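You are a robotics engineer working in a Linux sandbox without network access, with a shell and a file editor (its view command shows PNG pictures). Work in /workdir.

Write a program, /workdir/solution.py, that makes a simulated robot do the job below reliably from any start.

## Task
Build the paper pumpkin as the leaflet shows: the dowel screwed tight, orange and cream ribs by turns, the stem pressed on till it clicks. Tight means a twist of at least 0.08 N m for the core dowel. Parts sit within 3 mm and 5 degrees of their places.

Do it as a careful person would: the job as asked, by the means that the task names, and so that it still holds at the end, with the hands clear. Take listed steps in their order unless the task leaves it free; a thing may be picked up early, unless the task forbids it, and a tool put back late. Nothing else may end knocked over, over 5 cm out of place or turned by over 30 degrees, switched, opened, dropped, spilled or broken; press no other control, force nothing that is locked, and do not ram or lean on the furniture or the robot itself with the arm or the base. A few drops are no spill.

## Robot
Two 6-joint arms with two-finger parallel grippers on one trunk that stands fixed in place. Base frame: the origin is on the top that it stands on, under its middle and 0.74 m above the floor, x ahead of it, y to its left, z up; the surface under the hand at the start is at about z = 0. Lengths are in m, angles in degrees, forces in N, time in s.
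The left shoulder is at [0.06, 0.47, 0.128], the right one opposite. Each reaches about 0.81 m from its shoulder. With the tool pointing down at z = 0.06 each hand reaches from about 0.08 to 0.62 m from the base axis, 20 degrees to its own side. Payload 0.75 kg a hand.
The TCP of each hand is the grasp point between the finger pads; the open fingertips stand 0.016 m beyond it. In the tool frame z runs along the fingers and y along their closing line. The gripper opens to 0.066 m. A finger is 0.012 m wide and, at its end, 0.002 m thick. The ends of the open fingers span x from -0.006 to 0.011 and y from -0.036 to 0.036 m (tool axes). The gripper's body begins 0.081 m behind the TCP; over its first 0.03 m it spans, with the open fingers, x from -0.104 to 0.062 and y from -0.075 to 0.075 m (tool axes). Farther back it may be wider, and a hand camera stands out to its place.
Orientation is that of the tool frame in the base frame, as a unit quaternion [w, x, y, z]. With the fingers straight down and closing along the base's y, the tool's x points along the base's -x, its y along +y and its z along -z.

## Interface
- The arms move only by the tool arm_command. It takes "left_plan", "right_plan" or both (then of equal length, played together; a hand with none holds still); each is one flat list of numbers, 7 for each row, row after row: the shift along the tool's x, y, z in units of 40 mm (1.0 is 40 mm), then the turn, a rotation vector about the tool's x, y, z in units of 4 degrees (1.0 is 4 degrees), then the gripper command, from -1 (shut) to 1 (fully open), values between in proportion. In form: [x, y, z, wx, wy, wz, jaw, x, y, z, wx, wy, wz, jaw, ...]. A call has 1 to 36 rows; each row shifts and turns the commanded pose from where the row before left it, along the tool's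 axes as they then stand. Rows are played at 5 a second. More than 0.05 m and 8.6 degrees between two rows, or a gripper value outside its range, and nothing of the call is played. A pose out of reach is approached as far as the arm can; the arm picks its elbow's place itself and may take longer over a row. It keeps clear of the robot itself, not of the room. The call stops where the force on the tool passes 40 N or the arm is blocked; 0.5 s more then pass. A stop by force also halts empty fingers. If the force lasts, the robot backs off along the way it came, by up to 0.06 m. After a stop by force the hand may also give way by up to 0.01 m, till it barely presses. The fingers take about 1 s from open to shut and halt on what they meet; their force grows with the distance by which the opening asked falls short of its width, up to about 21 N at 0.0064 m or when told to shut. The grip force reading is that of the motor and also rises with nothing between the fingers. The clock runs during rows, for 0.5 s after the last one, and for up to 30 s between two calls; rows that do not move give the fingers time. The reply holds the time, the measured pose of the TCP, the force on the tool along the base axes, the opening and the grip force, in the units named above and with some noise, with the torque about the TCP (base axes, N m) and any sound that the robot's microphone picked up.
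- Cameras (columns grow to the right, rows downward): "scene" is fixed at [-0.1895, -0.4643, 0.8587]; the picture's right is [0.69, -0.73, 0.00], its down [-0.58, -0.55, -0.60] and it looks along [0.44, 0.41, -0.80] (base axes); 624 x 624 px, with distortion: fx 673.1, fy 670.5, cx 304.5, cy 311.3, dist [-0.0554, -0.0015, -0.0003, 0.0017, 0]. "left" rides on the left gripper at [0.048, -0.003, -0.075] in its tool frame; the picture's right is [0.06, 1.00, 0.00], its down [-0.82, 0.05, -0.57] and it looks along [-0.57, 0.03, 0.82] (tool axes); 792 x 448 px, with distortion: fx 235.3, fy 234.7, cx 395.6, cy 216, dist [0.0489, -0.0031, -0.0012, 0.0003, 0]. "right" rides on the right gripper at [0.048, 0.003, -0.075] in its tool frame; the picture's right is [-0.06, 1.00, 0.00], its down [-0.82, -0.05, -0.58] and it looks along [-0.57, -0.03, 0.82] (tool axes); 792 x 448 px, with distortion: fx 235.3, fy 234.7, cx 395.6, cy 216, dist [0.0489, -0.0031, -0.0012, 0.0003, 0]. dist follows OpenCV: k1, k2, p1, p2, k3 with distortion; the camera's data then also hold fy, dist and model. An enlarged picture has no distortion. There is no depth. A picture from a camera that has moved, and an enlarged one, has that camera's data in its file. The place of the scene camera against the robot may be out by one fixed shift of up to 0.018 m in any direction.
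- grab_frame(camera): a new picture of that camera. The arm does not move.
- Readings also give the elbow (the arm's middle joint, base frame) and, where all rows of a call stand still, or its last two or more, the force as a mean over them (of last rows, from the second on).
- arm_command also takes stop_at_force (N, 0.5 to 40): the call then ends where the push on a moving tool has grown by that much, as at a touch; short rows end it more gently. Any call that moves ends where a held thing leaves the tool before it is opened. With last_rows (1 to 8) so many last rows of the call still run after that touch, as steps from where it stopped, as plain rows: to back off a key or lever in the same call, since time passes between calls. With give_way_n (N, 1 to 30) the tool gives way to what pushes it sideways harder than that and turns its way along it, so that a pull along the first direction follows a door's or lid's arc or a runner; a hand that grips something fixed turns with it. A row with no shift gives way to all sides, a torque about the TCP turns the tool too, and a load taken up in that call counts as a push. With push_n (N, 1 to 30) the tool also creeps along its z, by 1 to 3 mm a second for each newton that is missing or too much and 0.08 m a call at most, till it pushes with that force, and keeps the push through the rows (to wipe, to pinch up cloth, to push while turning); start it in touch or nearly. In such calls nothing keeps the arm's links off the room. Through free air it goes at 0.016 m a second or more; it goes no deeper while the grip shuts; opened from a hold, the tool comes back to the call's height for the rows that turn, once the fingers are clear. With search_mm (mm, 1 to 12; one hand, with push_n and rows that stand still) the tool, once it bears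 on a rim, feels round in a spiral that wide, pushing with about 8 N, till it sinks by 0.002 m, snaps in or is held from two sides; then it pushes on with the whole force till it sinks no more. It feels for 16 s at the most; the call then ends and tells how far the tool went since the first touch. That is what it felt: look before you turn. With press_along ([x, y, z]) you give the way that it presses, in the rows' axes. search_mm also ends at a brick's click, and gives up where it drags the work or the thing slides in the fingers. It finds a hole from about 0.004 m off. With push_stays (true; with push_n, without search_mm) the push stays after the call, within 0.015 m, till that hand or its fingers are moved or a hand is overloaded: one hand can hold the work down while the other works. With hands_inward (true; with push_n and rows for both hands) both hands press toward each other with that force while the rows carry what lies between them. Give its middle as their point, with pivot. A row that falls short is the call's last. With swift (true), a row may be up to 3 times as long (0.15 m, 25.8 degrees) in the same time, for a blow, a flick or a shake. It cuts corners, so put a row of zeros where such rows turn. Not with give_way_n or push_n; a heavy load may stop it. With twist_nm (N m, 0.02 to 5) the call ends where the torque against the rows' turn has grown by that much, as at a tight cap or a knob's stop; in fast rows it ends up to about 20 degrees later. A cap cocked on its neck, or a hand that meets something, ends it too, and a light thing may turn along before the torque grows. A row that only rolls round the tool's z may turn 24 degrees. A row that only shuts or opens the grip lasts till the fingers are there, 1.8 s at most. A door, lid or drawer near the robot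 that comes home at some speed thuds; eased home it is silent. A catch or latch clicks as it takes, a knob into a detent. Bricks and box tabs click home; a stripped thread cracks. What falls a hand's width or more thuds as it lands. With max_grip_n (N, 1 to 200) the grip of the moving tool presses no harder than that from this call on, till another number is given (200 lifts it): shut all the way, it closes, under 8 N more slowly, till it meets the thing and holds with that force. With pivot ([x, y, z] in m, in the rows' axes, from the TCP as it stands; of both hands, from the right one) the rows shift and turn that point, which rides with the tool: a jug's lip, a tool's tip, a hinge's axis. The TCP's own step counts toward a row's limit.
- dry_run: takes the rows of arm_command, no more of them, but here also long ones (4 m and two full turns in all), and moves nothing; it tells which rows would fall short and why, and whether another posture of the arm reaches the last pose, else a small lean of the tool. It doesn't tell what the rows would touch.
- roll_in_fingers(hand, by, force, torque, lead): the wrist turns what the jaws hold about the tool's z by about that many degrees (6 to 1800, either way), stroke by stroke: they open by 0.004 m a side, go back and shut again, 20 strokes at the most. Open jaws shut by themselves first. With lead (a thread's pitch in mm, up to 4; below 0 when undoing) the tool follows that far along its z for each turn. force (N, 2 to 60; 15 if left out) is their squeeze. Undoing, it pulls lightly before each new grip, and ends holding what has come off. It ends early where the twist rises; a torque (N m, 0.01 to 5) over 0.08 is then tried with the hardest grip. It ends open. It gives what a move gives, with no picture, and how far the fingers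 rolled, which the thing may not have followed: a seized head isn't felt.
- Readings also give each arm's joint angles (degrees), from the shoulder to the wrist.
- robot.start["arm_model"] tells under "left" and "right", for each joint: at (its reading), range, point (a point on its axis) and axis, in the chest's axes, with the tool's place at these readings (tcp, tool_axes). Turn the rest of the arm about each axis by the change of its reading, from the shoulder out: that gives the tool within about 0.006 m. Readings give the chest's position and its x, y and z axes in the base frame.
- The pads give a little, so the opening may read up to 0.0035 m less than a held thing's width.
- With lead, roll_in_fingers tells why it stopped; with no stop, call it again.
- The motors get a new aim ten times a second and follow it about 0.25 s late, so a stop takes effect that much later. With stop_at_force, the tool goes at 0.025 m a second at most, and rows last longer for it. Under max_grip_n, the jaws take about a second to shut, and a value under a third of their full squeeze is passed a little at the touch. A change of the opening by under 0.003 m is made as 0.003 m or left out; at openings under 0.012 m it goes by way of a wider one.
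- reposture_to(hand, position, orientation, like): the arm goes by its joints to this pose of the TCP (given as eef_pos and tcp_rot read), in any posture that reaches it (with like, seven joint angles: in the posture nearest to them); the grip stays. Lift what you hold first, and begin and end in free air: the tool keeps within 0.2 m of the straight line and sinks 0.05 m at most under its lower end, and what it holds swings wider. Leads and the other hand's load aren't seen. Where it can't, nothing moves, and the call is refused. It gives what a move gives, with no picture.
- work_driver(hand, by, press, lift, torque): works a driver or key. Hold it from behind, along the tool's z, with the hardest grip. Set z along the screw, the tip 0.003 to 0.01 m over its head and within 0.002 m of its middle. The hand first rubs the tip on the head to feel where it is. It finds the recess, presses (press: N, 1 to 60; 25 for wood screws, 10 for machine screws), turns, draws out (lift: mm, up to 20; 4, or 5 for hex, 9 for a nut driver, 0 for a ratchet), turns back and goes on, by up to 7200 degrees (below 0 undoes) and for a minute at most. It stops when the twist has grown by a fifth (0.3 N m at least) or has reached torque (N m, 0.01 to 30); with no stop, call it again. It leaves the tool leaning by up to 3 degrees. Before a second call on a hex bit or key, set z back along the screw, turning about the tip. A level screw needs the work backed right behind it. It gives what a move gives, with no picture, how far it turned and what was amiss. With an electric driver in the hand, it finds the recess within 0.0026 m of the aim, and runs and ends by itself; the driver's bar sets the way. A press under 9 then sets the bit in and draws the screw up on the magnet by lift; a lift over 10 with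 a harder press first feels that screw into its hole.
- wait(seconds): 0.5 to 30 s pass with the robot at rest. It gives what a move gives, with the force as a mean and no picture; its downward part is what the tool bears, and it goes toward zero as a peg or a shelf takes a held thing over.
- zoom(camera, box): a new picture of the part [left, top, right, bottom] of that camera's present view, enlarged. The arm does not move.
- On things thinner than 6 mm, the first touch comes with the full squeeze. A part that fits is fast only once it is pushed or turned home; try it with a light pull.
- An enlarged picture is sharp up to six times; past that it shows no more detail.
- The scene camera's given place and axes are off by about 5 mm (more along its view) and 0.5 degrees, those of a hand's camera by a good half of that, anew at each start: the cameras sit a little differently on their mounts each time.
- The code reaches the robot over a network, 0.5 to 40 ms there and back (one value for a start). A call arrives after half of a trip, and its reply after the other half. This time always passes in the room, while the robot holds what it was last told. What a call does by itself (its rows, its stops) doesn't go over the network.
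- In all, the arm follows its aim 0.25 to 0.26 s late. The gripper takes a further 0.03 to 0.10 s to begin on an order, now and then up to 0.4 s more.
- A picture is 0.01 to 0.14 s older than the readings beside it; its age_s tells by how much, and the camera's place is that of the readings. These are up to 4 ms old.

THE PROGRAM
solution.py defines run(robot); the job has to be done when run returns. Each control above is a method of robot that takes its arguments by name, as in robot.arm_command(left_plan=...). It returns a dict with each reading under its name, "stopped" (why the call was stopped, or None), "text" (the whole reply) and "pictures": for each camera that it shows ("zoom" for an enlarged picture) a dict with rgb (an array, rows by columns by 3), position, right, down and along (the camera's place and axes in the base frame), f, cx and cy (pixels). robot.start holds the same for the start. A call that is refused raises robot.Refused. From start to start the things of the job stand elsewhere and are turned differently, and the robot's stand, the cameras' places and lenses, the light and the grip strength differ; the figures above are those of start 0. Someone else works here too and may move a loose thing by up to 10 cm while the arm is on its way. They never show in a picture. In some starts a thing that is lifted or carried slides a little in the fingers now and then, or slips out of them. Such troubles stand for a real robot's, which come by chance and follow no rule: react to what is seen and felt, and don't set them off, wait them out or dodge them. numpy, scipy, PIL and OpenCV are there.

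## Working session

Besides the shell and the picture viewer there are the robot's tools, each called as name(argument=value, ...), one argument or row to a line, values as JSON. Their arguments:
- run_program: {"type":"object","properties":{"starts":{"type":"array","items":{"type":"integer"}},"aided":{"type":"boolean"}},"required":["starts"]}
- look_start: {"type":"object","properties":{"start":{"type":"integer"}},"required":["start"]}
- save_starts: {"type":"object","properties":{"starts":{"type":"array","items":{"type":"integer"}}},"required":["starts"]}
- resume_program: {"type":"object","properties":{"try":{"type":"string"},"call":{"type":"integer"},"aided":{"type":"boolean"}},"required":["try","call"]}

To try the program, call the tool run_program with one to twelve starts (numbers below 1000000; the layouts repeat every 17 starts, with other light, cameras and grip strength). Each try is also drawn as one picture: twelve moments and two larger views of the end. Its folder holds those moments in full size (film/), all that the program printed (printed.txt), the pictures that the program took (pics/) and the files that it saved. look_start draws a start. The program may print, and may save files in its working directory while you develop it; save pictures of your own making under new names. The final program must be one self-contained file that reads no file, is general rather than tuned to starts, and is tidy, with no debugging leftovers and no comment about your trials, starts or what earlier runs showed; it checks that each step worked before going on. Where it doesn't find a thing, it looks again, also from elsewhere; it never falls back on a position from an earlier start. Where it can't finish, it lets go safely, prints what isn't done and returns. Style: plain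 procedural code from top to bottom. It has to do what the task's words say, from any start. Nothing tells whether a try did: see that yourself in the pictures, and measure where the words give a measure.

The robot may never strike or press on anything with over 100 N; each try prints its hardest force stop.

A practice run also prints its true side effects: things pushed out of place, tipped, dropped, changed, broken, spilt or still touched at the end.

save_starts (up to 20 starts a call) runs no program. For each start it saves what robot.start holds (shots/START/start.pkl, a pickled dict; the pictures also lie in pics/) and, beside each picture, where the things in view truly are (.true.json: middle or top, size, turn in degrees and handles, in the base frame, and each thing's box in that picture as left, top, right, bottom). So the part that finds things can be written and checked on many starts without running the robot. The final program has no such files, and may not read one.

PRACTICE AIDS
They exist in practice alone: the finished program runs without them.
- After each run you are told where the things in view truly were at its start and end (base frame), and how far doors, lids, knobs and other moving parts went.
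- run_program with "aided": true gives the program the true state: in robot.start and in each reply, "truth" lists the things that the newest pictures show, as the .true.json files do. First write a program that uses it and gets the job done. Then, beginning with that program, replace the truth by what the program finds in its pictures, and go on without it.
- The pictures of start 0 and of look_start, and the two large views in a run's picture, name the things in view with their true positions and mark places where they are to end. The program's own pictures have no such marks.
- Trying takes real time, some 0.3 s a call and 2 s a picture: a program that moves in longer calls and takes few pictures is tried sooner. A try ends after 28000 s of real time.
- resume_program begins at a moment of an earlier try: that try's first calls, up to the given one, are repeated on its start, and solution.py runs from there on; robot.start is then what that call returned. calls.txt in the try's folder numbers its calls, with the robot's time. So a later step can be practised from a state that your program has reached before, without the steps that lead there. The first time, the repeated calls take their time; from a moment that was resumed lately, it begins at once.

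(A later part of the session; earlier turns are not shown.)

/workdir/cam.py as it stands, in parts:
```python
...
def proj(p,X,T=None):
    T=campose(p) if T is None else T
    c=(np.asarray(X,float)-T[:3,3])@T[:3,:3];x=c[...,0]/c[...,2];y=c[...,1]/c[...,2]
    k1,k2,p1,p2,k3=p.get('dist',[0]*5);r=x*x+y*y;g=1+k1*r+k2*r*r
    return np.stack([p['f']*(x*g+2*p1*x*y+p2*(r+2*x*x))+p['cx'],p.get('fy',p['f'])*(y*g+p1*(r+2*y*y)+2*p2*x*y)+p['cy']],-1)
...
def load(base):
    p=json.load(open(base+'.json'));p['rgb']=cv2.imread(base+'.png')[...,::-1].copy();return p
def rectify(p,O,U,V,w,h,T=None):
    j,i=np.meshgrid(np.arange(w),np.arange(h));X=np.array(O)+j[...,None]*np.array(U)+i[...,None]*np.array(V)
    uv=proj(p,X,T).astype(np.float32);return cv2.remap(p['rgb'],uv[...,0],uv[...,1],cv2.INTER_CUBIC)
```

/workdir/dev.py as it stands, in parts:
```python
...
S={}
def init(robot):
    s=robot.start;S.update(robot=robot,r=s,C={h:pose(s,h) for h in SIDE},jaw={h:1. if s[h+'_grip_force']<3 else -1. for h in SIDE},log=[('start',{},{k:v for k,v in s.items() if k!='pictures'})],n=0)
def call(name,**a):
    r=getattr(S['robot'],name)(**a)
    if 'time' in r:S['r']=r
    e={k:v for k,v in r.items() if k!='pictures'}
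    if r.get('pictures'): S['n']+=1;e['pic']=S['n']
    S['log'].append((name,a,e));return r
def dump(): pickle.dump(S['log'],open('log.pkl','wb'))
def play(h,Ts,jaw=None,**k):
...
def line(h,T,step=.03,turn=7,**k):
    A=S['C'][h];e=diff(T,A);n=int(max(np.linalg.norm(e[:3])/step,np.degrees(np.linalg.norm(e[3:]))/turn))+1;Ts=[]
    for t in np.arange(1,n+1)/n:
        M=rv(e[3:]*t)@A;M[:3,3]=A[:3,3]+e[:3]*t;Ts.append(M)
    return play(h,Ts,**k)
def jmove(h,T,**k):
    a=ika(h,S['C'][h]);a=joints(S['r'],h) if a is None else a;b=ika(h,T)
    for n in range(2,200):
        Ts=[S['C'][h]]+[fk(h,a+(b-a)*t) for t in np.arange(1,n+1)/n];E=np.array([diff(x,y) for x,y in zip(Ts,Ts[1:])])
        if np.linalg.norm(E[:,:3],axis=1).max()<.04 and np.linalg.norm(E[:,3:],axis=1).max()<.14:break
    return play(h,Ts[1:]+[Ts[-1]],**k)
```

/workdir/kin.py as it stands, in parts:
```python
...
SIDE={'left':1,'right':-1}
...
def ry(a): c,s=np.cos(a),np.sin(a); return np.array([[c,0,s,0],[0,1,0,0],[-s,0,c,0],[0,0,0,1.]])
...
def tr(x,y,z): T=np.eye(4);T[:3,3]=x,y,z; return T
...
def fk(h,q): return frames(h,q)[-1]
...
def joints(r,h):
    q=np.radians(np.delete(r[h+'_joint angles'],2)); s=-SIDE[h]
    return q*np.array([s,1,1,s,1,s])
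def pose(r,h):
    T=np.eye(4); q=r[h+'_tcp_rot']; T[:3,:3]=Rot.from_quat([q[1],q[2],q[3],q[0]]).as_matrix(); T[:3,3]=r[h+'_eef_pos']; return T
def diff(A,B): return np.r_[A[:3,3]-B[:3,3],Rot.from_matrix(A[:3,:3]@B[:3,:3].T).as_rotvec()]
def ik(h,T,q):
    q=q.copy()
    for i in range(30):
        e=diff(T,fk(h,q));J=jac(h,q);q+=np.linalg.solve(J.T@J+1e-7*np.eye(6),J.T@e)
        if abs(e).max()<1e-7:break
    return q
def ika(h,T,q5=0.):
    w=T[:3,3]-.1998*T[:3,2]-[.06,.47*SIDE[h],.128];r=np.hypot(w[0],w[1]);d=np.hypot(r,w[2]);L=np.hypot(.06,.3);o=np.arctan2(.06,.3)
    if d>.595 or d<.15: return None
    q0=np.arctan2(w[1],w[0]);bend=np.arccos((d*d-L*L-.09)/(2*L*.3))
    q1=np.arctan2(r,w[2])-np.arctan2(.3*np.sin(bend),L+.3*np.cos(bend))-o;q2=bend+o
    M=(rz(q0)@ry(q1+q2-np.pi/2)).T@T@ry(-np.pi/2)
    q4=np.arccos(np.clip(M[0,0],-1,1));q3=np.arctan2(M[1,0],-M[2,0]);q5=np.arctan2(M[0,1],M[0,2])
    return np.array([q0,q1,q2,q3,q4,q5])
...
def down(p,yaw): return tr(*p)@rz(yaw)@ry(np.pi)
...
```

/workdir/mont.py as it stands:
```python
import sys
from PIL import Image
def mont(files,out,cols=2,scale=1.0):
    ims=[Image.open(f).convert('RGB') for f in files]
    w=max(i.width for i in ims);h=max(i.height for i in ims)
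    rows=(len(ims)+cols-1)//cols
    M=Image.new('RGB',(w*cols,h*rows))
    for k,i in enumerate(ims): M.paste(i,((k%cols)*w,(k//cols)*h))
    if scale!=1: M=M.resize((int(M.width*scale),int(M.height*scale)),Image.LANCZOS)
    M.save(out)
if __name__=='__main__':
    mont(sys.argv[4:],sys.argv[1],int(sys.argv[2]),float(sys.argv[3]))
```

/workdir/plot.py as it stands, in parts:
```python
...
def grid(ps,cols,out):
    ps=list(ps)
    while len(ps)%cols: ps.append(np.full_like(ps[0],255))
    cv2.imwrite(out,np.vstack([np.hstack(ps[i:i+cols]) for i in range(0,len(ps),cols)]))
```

View /workdir/v/a.png

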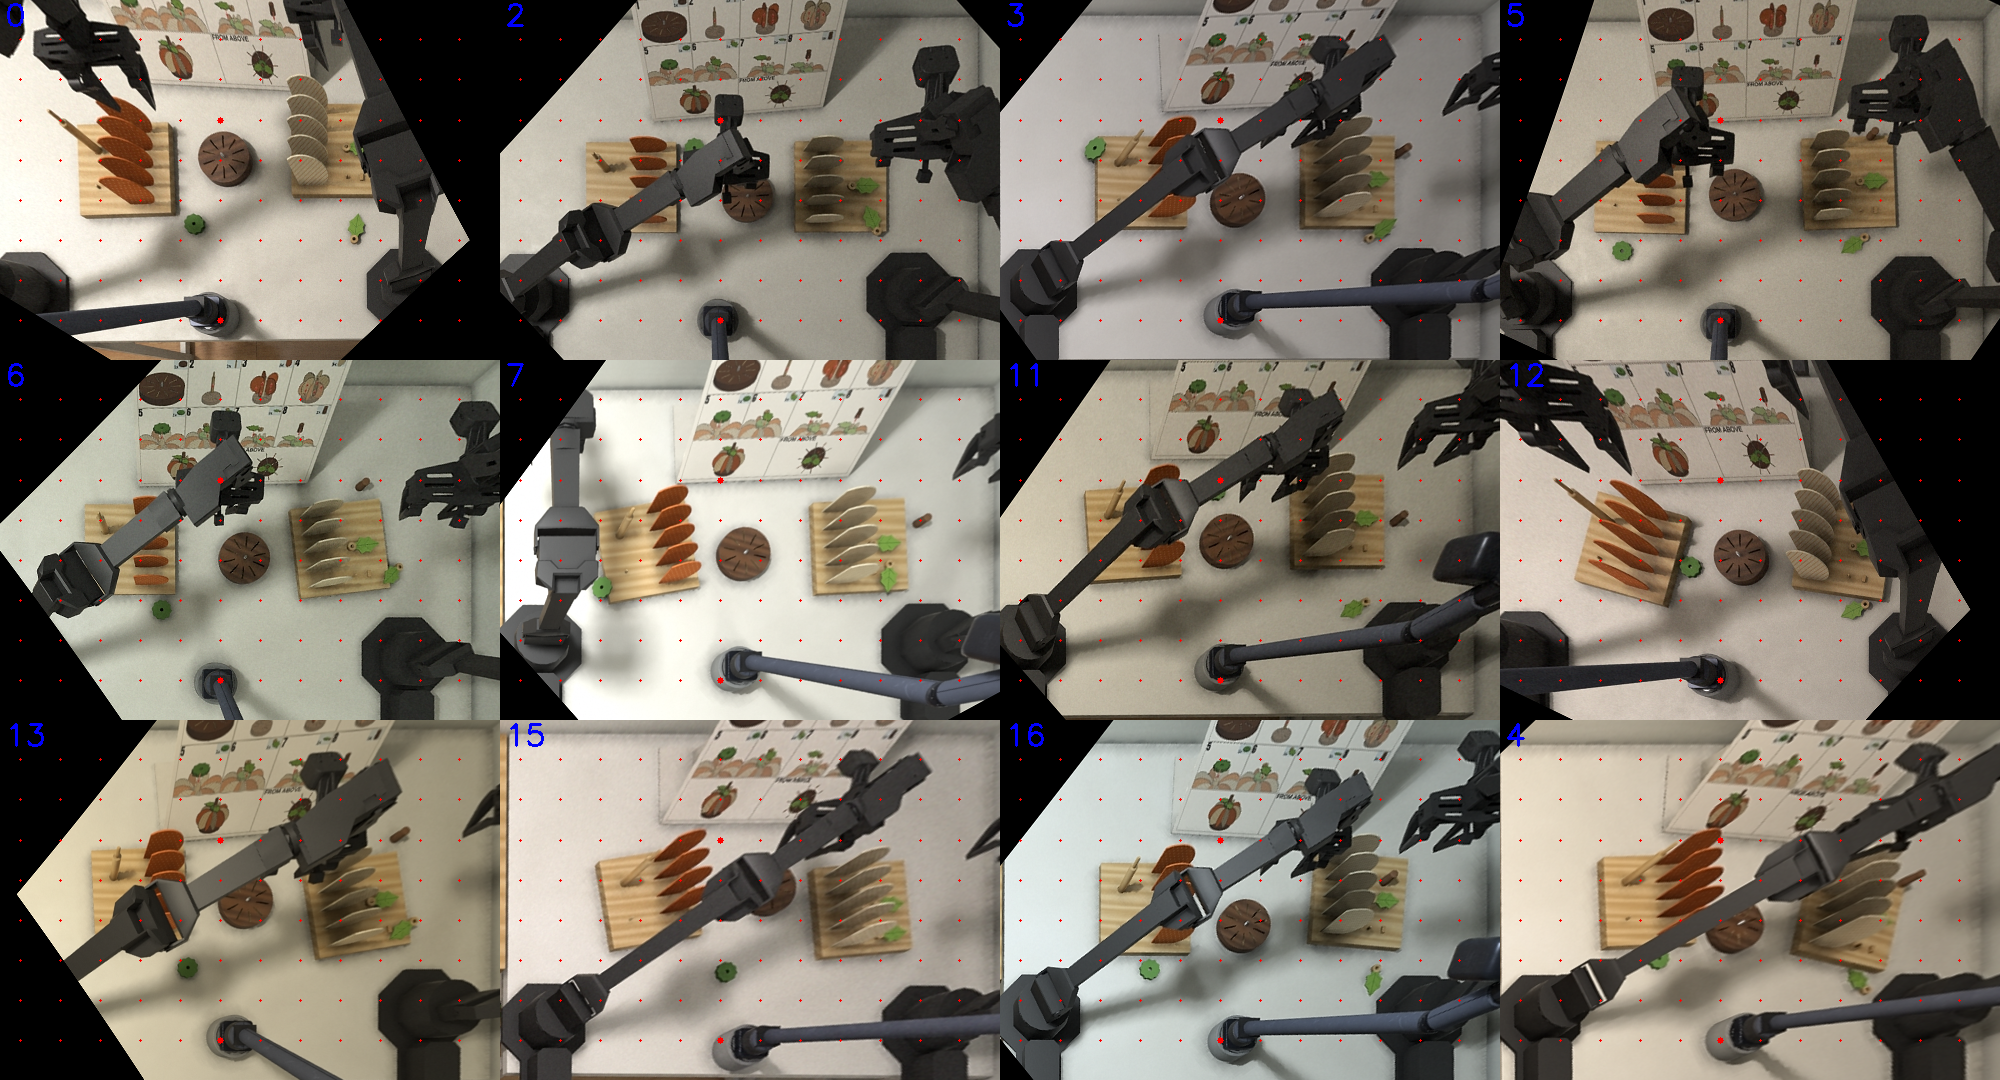

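```bash
cd /workdir; rm v/a.png v/b.png; ls -l --time-style=full-iso runs/005_start[23]/pics/005_left.png runs/005_start[23]/log.pkl| cut -c30-; R=runs/005_start2/pics; python3 mont.py v/a.png 3 0.7 $(ls $R/*left.png | sed -n '2p;5p;9p;14p;22p;30p') ; python3 - <<'E'
from cam import *
from plot import grid
R='runs/002_start0/pics/'
def G(p,O,U,V,n=640,s=.0002):
    U=np.array(U,float);V=np.array(V,float)
    im=rectify(p,np.array(O)-(U+V)*s*n/2,U*s,V*s,n,n)[...,::-1].copy()
    k=int(round(.01/s))
    for x in range(n//2%k,n,k):
        for y in range(n//2%k,n,k): cv2.circle(im,(x,y),3 if x==y==n//2 else 1,(255,255,0),-1)
    return im
a=np.radians(-9)
grid([G(load(R+'006_zoom'),[.384,-.026,.02],[0,-1,0],[-1,0,0],s=.00025),G(load(R+'007_zoom'),[.274,.162,.062],[0,-1,0],[0,0,-1]),G(load(R+'009_zoom'),[.216,-.343,.004],[np.cos(a),np.sin(a),0],[np.sin(a),-np.cos(a),0])],3,'v/b.png')
E
```

```text
60 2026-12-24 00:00:33.063945494 +0000 runs/005_start2/log.pkl
24 1970-01-01 00:00:00.000000000 +0000 runs/005_start2/pics/005_left.png
35 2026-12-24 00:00:23.828640334 +0000 runs/005_start3/log.pkl
31 1970-01-01 00:00:00.000000000 +0000 runs/005_start3/pics/005_left.png
```

View /workdir/v/a.png

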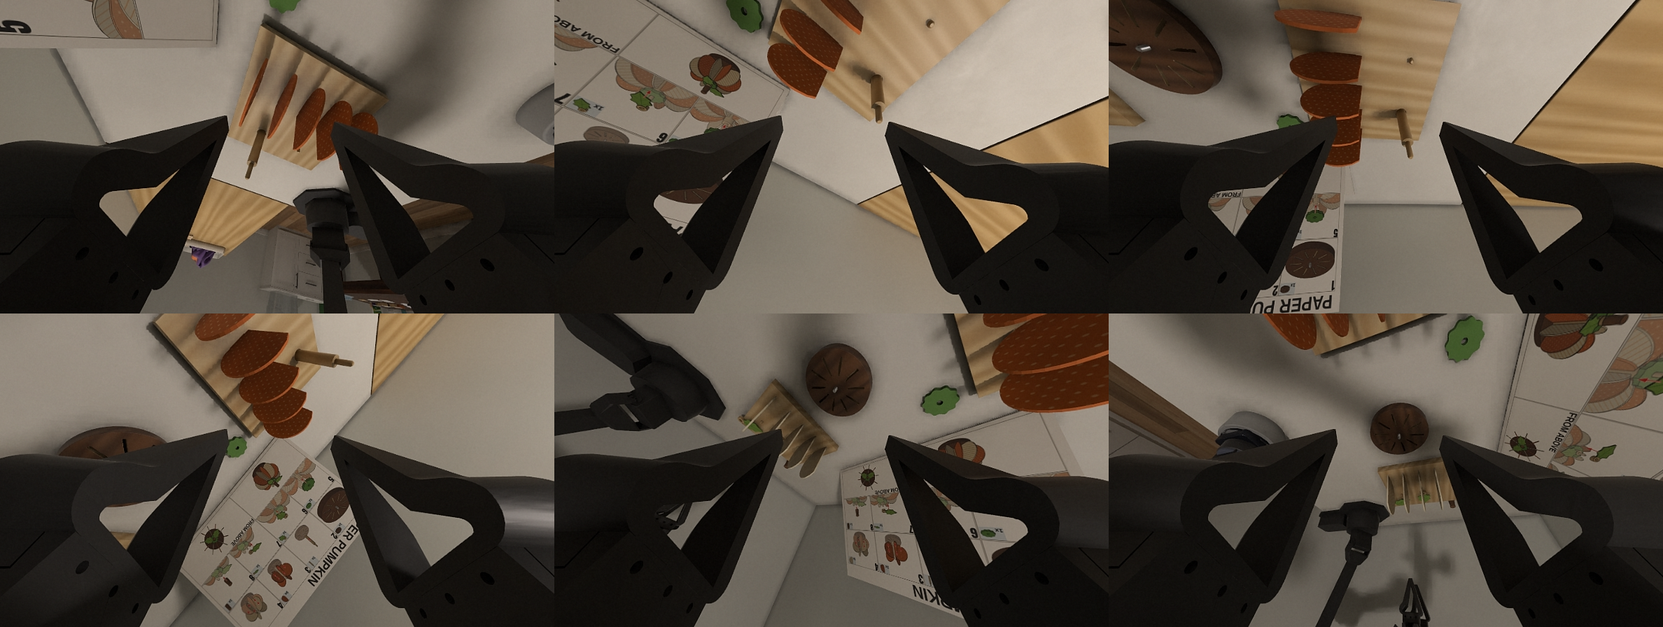

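View /workdir/v/b.png

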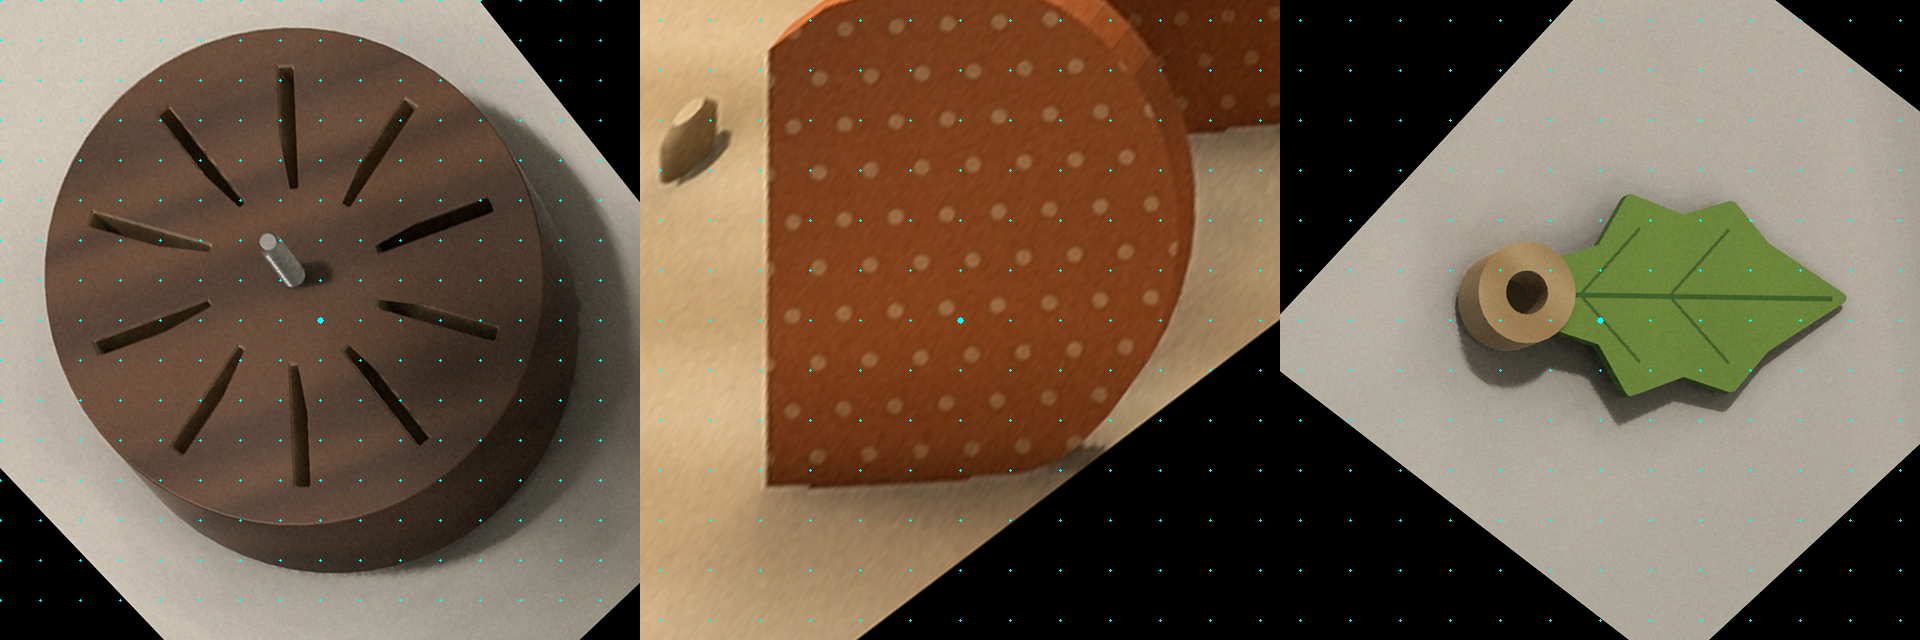

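```bash
cd /workdir; cat >> dev.py <<'E'
from cam import *
DB=np.radians([.35,.85,.65,.3,.45,.2])
def settle(h,T,n=5,tol=.0005):
    qt=ika(h,T)
    for i in range(n):
        M=pose(S['r'],h);e=diff(T,M)
        if np.linalg.norm(e[:3])<tol and np.linalg.norm(e[3:])<.005:break
        q=ik(h,M,joints(S['r'],h));qc=ik(h,S['C'][h],q);d=qt-q
        new=np.where(abs(d)<.001,qc,qt+DB*np.sign(d));new=np.where((qc-q)*np.sign(d)>DB,qc+d,new)
        play(h,[fk(h,new)]*2)
    print('settle',i,diff(T,pose(S['r'],h))*1e3)
def zoomat(X,half=45,cam='scene'):
    u=proj(S['robot'].start['pictures'][cam],X);u=np.clip(u,half,623-half);r=call('zoom',camera=cam,box=[int(v) for v in(*(u-half),*(u+half))]);print('zoom',len(S['log'])-1,X);return r
def wj(w): return w/.033-1
def grip(h,j,**k):
    r=play(h,[S['C'][h]],jaw=j,**k);print('grip',j,r[h+'_gripper_width'],r[h+'_grip_force'])
E
cat > solution.py <<'E'
import sys;sys.path.insert(0,'/workdir')
from dev import *
def run(robot):
    init(robot);sc=robot.start['pictures']['scene']
    park={h:down([.25,.42*SIDE[h],.26],0) for h in SIDE}
    line('left',park['left'])
    call('zoom',camera='scene',box=[452,198,502,248])
    for h,x,y in(('left',.274,.162),('right',.317,-.248)):
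        yaw=-np.pi/2 if h=='left' else np.pi/2
        for w in(.066,.045,.03,.015,0):grip(h,wj(w));call('grab_frame',camera=h)
        jmove(h,down([x,y+.008,.17],yaw),jaw=wj(.035));call('grab_frame',camera=h)
        T=down([x,y+.008,.11],yaw);line(h,T,.015);settle(h,T);call('grab_frame',camera=h)
        grip(h,-1);call('grab_frame',camera=h);zoomat([x,y,.09],70)
        line(h,down([x,y+.008,.25],yaw),.015);call('grab_frame',camera=h)
        p=np.array([.2,-.03,.26]);n=sc['position']-p;n/=np.linalg.norm(n)
        z=np.array([.3,-SIDE[h],-.5]);z-=n*(z@n);z/=np.linalg.norm(z)
        for s in(1,-1):
            T=tr(*(p-z*.04));T[:3,:3]=np.c_[np.cross(s*n,z),s*n,z]
            if T[:3,1]@S['C'][h][:3,1]>0:break
        print(np.degrees(ika(h,T)))
        line(h,T);play(h,[T]*3);zoomat(p,75);zoomat(p-z*.08,130);call('grab_frame',camera=h)
        line(h,down([x,y+.008,.25],yaw));T=down([x,y+.008,.13],yaw);line(h,T);settle(h,T);zoomat([x,y,.03],40)
        T=down([x,y+.008,.11],yaw);line(h,tr(0,0,-.02)@S['C'][h],.004);settle(h,T,2);zoomat([x,y,.03],40);grip(h,wj(.03))
        line(h,down([x,y+.008,.2],yaw));grip(h,1)
        if h=='left':
            jmove(h,down([.402,.277,.18],0));T=down([.402,.277,.1],0);line(h,T,.015);settle(h,T);call('grab_frame',camera=h);grip(h,-1);call('grab_frame',camera=h)
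            line(h,down([.402,.277,.25],0),.015);call('grab_frame',camera=h)
            z=np.array([.3,-1,-.5]);z-=n*(z@n);z/=np.linalg.norm(z);T=tr(*(p-z*.04));T[:3,:3]=np.c_[n,np.cross(z,n),z]
            line(h,T);play(h,[T]*3);zoomat(p,75);T=T@ry(.8);line(h,T);zoomat(T[:3,3]+T[:3,2]*.09,30)
            line(h,down([.402,.277,.25],0));T=down([.402,.277,.125],0);line(h,T);settle(h,T);line(h,tr(0,0,-.024)@S['C'][h],.004);grip(h,1);line(h,down([.402,.277,.2],0));jmove(h,park[h])
    h='right'
    for T in(down([.51,-.436,.06],0),down([.495,-.44,.05],np.pi/2),down([.485,-.436,.05],.95*np.pi)@ry(-.3)):
        jmove(h,tr(0,0,.1)@T);line(h,T);settle(h,T,2);call('zoom',camera=h,box=[200,0,596,224]);line(h,tr(0,0,.1)@T)
    jmove(h,down([.384,-.1,.18],.9));T=down([.384,-.026,.06],.9);line(h,down([.384,-.026,.12],.9));line(h,T);settle(h,T);call('grab_frame',camera=h)
    T=down([.384,-.026,.041],.9);line(h,T,.005);settle(h,T);call('grab_frame',camera=h);zoomat([.384,-.026,.03]);grip(h,-1)
    line(h,tr(0,0,.02)@T,.004);zoomat([.384,-.026,.03]);print([t for t in S['log'][-1][2]['truth'] if 'plinth' in t['name']])
    T=down([.29,-.05,.041],0);line(h,tr(0,0,.02)@T,.01);line(h,T,.004);zoomat(T[:3,3]);grip(h,1);line(h,tr(0,0,.15)@T)
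    dump()
E
```

```text
(no output)
```

run_program(
  starts=[0],
  aided=true,
)

```text
start 0: the program crashed; ended at 66 s after 66 calls; force stops 0; side effects: rib rack left tipped; picture: runs/006_start0/film.png
truly, at the start (base frame, m): pumpkin plinth middle [0.384, -0.026, 0.016], turned -70.0 degrees; orange pumpkin rib middle [0.274, 0.162, 0.062], turned -89.0 degrees; cream pumpkin rib middle [0.317, -0.248, 0.062], turned -90.0 degrees; orange pumpkin rib middle [0.317, 0.163, 0.062], turned -89.0 degrees; cream pumpkin rib middle [0.36, -0.248, 0.062], turned -90.0 degrees; orange pumpkin rib middle [0.36, 0.164, 0.062], turned -89.0 degrees; cream pumpkin rib middle [0.403, -0.248, 0.062], turned -90.0 degrees; orange pumpkin rib middle [0.403, 0.165, 0.062], turned -89.0 degrees; cream pumpkin rib middle [0.446, -0.248, 0.062], turned -90.0 degrees; orange pumpkin rib middle [0.446, 0.166, 0.062], turned -89.0 degrees; cream pumpkin rib middle [0.489, -0.249, 0.062], turned -90.0 degrees; pumpkin crown middle [0.229, 0.055, 0.004], turned -142.0 degrees; pumpkin leaf middle [0.216, -0.343, 0.002], turned -9.0 degrees; pumpkin leaf middle [0.402, -0.353, 0.022], turned -90.0 degrees; core dowel middle [0.402, 0.277, 0.07], turned 91.0 degrees; pumpkin stem middle [0.495, -0.436, 0.01], turned 177.0 degrees
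truly, at the end (base frame, m): pumpkin plinth middle [0.384, -0.026, 0.016], turned -70.0 degrees; orange pumpkin rib middle [0.306, 0.116, 0.002], turned -126.0 degrees; cream pumpkin rib middle [0.317, -0.248, 0.062], turned -90.0 degrees; orange pumpkin rib middle [0.319, 0.002, 0.144], turned -28.0 degrees; cream pumpkin rib middle [0.36, -0.248, 0.062], turned -90.0 degrees; orange pumpkin rib middle [0.314, -0.003, 0.101], turned -28.0 degrees; cream pumpkin rib middle [0.403, -0.248, 0.062], turned -90.0 degrees; orange pumpkin rib middle [0.309, -0.008, 0.059], turned -28.0 degrees; cream pumpkin rib middle [0.446, -0.248, 0.062], turned -90.0 degrees; orange pumpkin rib middle [0.304, -0.012, 0.025], turned -28.0 degrees; cream pumpkin rib middle [0.489, -0.249, 0.062], turned -90.0 degrees; pumpkin crown middle [0.193, -0.023, 0.004], turned -128.0 degrees; pumpkin leaf middle [0.216, -0.343, 0.002], turned -9.0 degrees; pumpkin leaf middle [0.402, -0.353, 0.022], turned -90.0 degrees; pumpkin stem middle [0.495, -0.436, 0.01], turned 177.0 degrees; right rib rack middle [0.403, -0.3, 0.014], turned -90.0 degrees
grip 1.0 0.066 0.0
grip 0.36363636363636354 0.045 0.2
grip -0.09090909090909094 0.0299 0.1
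grip -0.5454545454545454 0.0151 0.0
grip -1.0 0.0 16.7
settle 4 [ 1.1  -1.9   3.5  -0.   -5.66  2.83]
grip -1 0.0026 20.5
zoom 24 [0.274, 0.162, 0.09]
[-75.6   -9.01 111.9   11.35  13.86 -65.49]
zoom 29 [ 0.2  -0.03  0.26]
zoom 30 [0.18 0.04 0.3 ]
settle 4 [-0.5  -0.4  -0.7  -0.   -0.   -2.83]
zoom 39 [0.274, 0.162, 0.03]
settle 1 [ 0.3  -0.4  -0.4   5.66 -2.83  0.  ]
zoom 43 [0.274, 0.162, 0.03]
grip -0.09090909090909094 0.0299 0.0
grip 1 0.066 0.2
settle 4 [ -1.3   1.4   0.   18.   -2.  -12. ]
grip -1 0.0 14.8
zoom 61 [ 0.2  -0.03  0.26]
zoom 63 [ 0.18 -0.08  0.3 ]
Traceback (most recent call last):
  File "solution.py", line 30, in run
    line(h,down([.402,.277,.25],0));T=down([.402,.277,.125],0);line(h,T);settle(h,T);line(h,tr(0,0,-.024)@S['C'][h],.004);grip(h,1);line(h,down([.402,.277,.2],0));jmove(h,park[h])
                                                                         ~~~~~~^^^^^
  File "/workdir/dev.py", line 42, in settle
    play(h,[fk(h,new)]*2)
    ~~~~^^^^^^^^^^^^^^^^^
  File "/workdir/dev.py", line 19, in play
    r=call('arm_command',**{h+'_plan':[float(x) for x in rows]},**k)
  File "/workdir/dev.py", line 7, in call
    r=getattr(S['robot'],name)(**a)
Refused: row 1 steps farther than a row can; nothing moved
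```

```bash
cd /workdir; rm v/a.png; R=runs/006_start0/pics; ls $R/*.png | xargs -n1 basename | tr '\n' ' '; python3 mont.py v/a.png 4 0.7 $R/0{02,24,29,30,39,43}_zoom.png $(ls runs/006_start0/film/*| sed -n '8p;10p');  python3 mont.py v/b.png 3 0.7 $(ls $R/*left.png | sed -n '6,14p')
```

```text
000_left.png 000_right.png 000_scene.png 002_zoom.png 004_left.png 007_left.png 009_left.png 011_left.png 013_left.png 016_left.png 024_left.png 026_left.png 027_zoom.png 029_left.png 033_zoom.png 034_zoom.png 035_left.png 044_zoom.png 049_zoom.png 062_left.png 065_left.png 067_left.png 071_zoom.png 073_zoom.png Traceback (most recent call last):
  File "/workdir/mont.py", line 12, in <module>
    mont(sys.argv[4:],sys.argv[1],int(sys.argv[2]),float(sys.argv[3]))
    ~~~~^^^^^^^^^^^^^^^^^^^^^^^^^^^^^^^^^^^^^^^^^^^^^^^^^^^^^^^^^^^^^^
  File "/workdir/mont.py", line 4, in mont
    ims=[Image.open(f).convert('RGB') for f in files]
         ~~~~~~~~~~^^^
    fp = builtins.open(filename, "rb")
FileNotFoundError: [Errno 2] No such file or directory: 'runs/006_start0/pics/024_zoom.png'
```

View /workdir/v/a.png

```text
The path /workdir/v/a.png does not exist. Please provide a valid path.
```

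View /workdir/v/b.png

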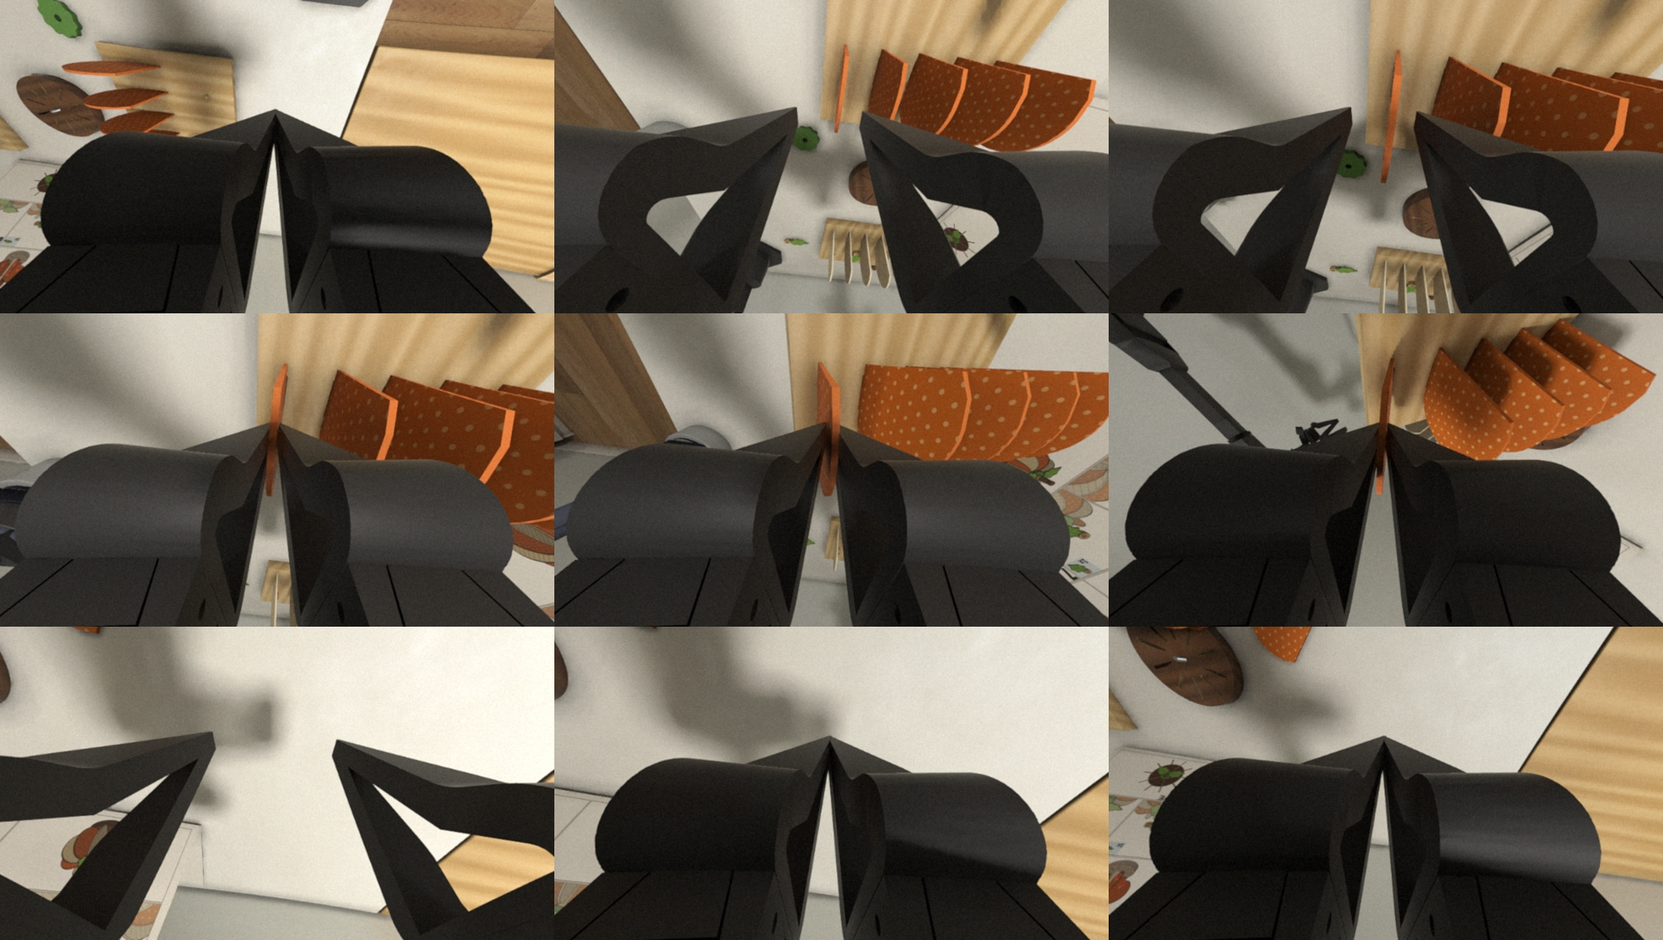

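```bash
cd /workdir; R=runs/006_start0/pics; python3 mont.py v/a.png 3 0.9 $R/0{02,27,33,34,44,49}_zoom.png
```

```text
(no output)
```

View /workdir/v/a.png

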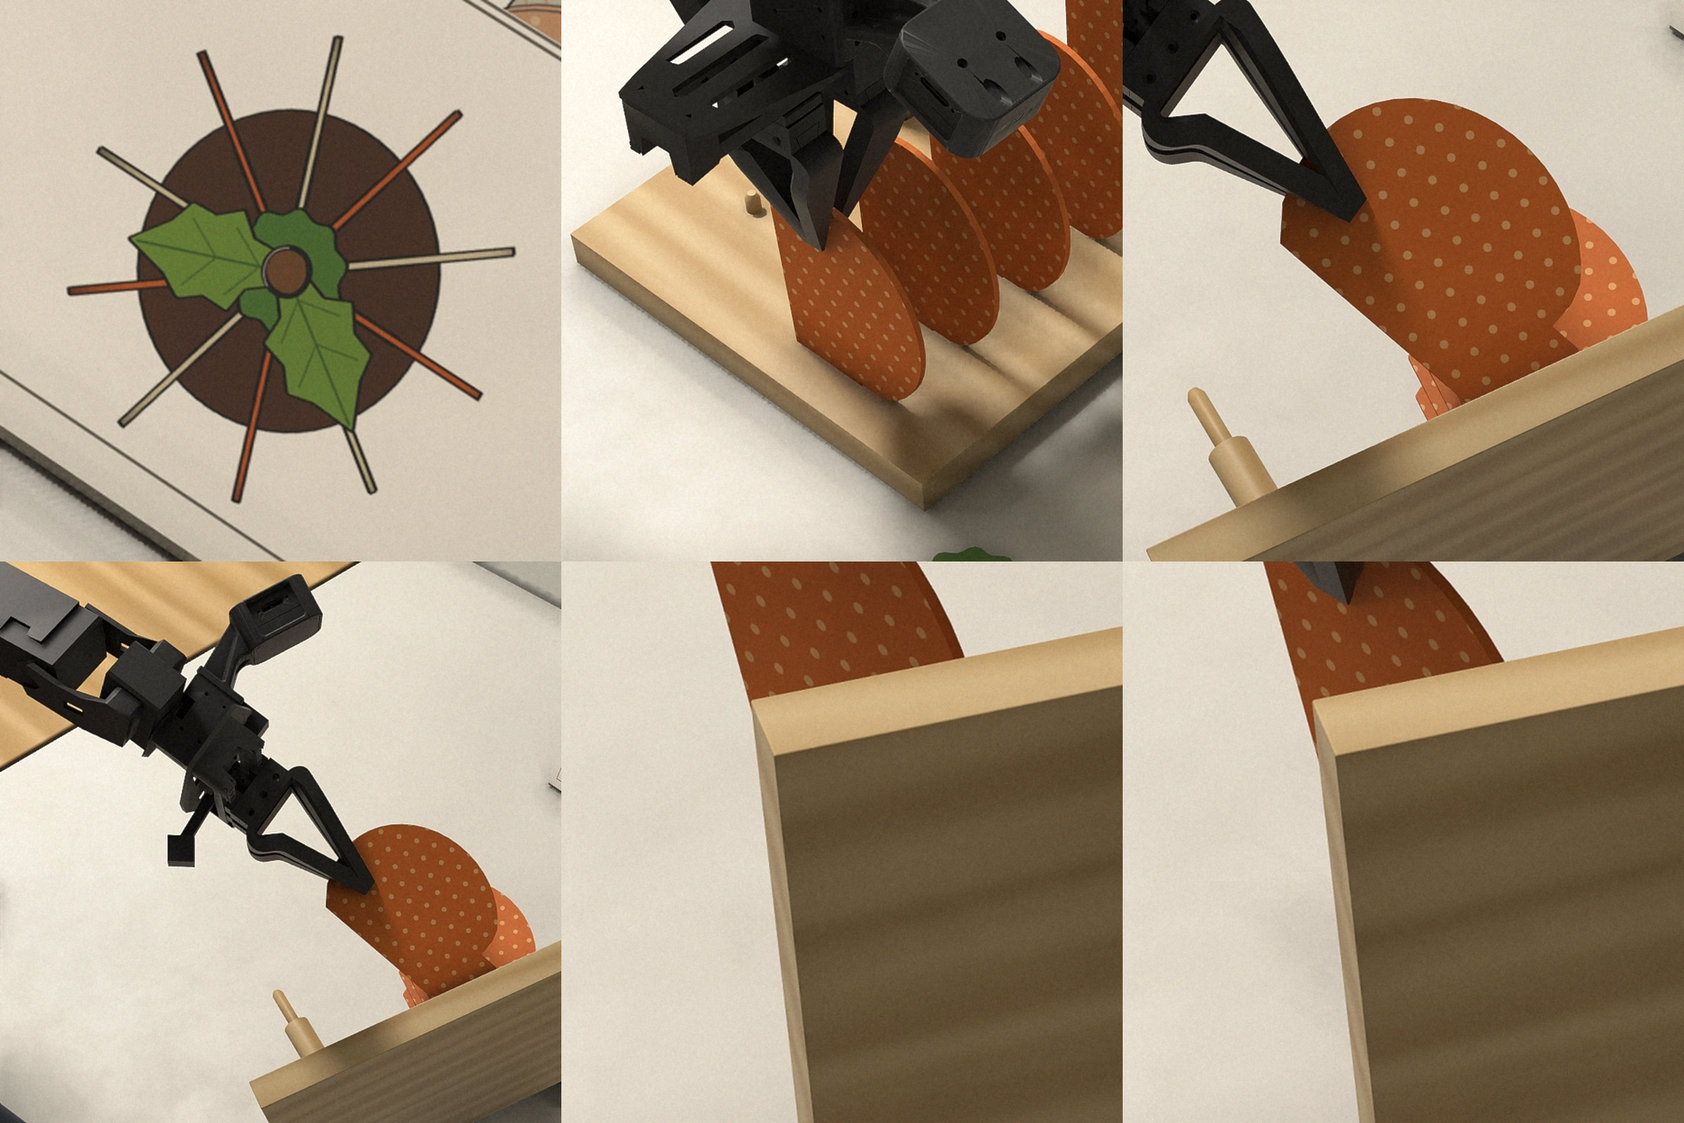

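```bash
cd /workdir; cat > an2.py <<'E'
from cam import *
from plot import grid
from scipy import ndimage as ndi
np.set_printoptions(precision=2,suppress=True,linewidth=200)
p=load('runs/006_start0/pics/033_zoom');im=p['rgb'].astype(float)
g=cv2.GaussianBlur(im[...,1],(0,0),1);m=(g-cv2.medianBlur(g.astype(np.uint8),21))>18
n,l,st,c=cv2.connectedComponentsWithStats(m.astype(np.uint8))
poly=np.int32([[180,268],[185,222],[240,130],[320,108],[400,130],[480,210],[508,290],[480,365],[500,390],[380,445]])
pts=np.array([c[i] for i in range(1,n) if 55<st[i,4]<120 and abs(st[i,2]-st[i,3])<3 and cv2.pointPolygonTest(poly,tuple(c[i]),True)>8])
o=pts[np.argmin(np.linalg.norm(pts-[370,290],axis=1))]
dz=np.array([-150,-128.]);dz/=np.linalg.norm(dz);dx=np.array([-dz[1],dz[0]])
loc=np.c_[(pts-o)@dx,(pts-o)@dz];print(loc[np.argsort(np.linalg.norm(loc,axis=1))][:8])
nb=loc[np.argsort(np.linalg.norm(loc,axis=1))][1:7];a=nb[np.argmax(nb[:,0])];up=nb[np.argsort(-nb[:,1])[:2]].mean(0)
ij=np.linalg.solve(np.c_[a/2,up],loc.T).T
for rad in(2.5,4,6,20):
    k=np.linalg.norm(ij*[.5,1],axis=1)<rad;H,_=cv2.findHomography(np.round(ij[k]),pts[k],cv2.RANSAC,1.);ij=cv2.perspectiveTransform(pts[None],np.linalg.inv(H))[0]
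print(len(pts),np.median(abs(ij-np.round(ij))))
K=np.array([[p['f'],0,p['cx']],[0,p['f'],p['cy']],[0,0,1]]);A=np.linalg.inv(K)@H;print('aspect',np.linalg.norm(A[:,1])/np.linalg.norm(A[:,0]))
s=8;M=np.array([[5*s,0,420],[0,-9*s,480],[0,0,1]])@np.linalg.inv(H)
w=cv2.warpPerspective(p['rgb'][...,::-1],M,(900,1000),flags=cv2.INTER_CUBIC)
cv2.imwrite('v/ribflat.png',w)
for x in range(20,900,80):
    for y in range(0,1000,80): cv2.circle(w,(x,y),2,(255,255,0),-1)
# leaflet
src=np.array([[201,51],[338,36],[461,112],[515,252],[481,397],[373,493],[236,503],[120,425],[67,291],[98,149]])/.9
ang=np.radians(-36*np.arange(10));H2,_=cv2.findHomography(src,np.c_[np.cos(ang),np.sin(ang)]*92)
t=cv2.perspectiveTransform(np.array([[[129,238],[353,431],[286,272]]])/.9,H2)[0];print(t,[ (np.degrees(np.arctan2(*(x-t[2])[::-1])),np.linalg.norm(x-t[2])) for x in t[:2]])
w2=cv2.warpPerspective(cv2.imread('runs/006_start0/pics/002_zoom.png'),np.array([[4.6,0,450],[0,-4.6,500],[0,0,1]])@H2,(900,1000))
cv2.imwrite('v/a.png',np.hstack([w,w2]))
E
python3 an2.py
```

```text
[[  0.     0.  ]
 [ 32.29   0.31]
 [-32.38  -0.4 ]
 [-15.86  31.  ]
 [ 16.37  31.38]
 [ 15.8  -31.71]
 [-16.33 -32.06]
 [-48.54  30.54]]
58 0.0038733141574503853
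aspect 1.9328635414249524
[[ 37.42  55.41]
 [-66.84  -1.44]
 [  0.01   0.37]] [(np.float64(55.794455741635865), np.float64(66.55535054924272)), (np.float64(-178.44916176764056), np.float64(66.8667147040815))]
```

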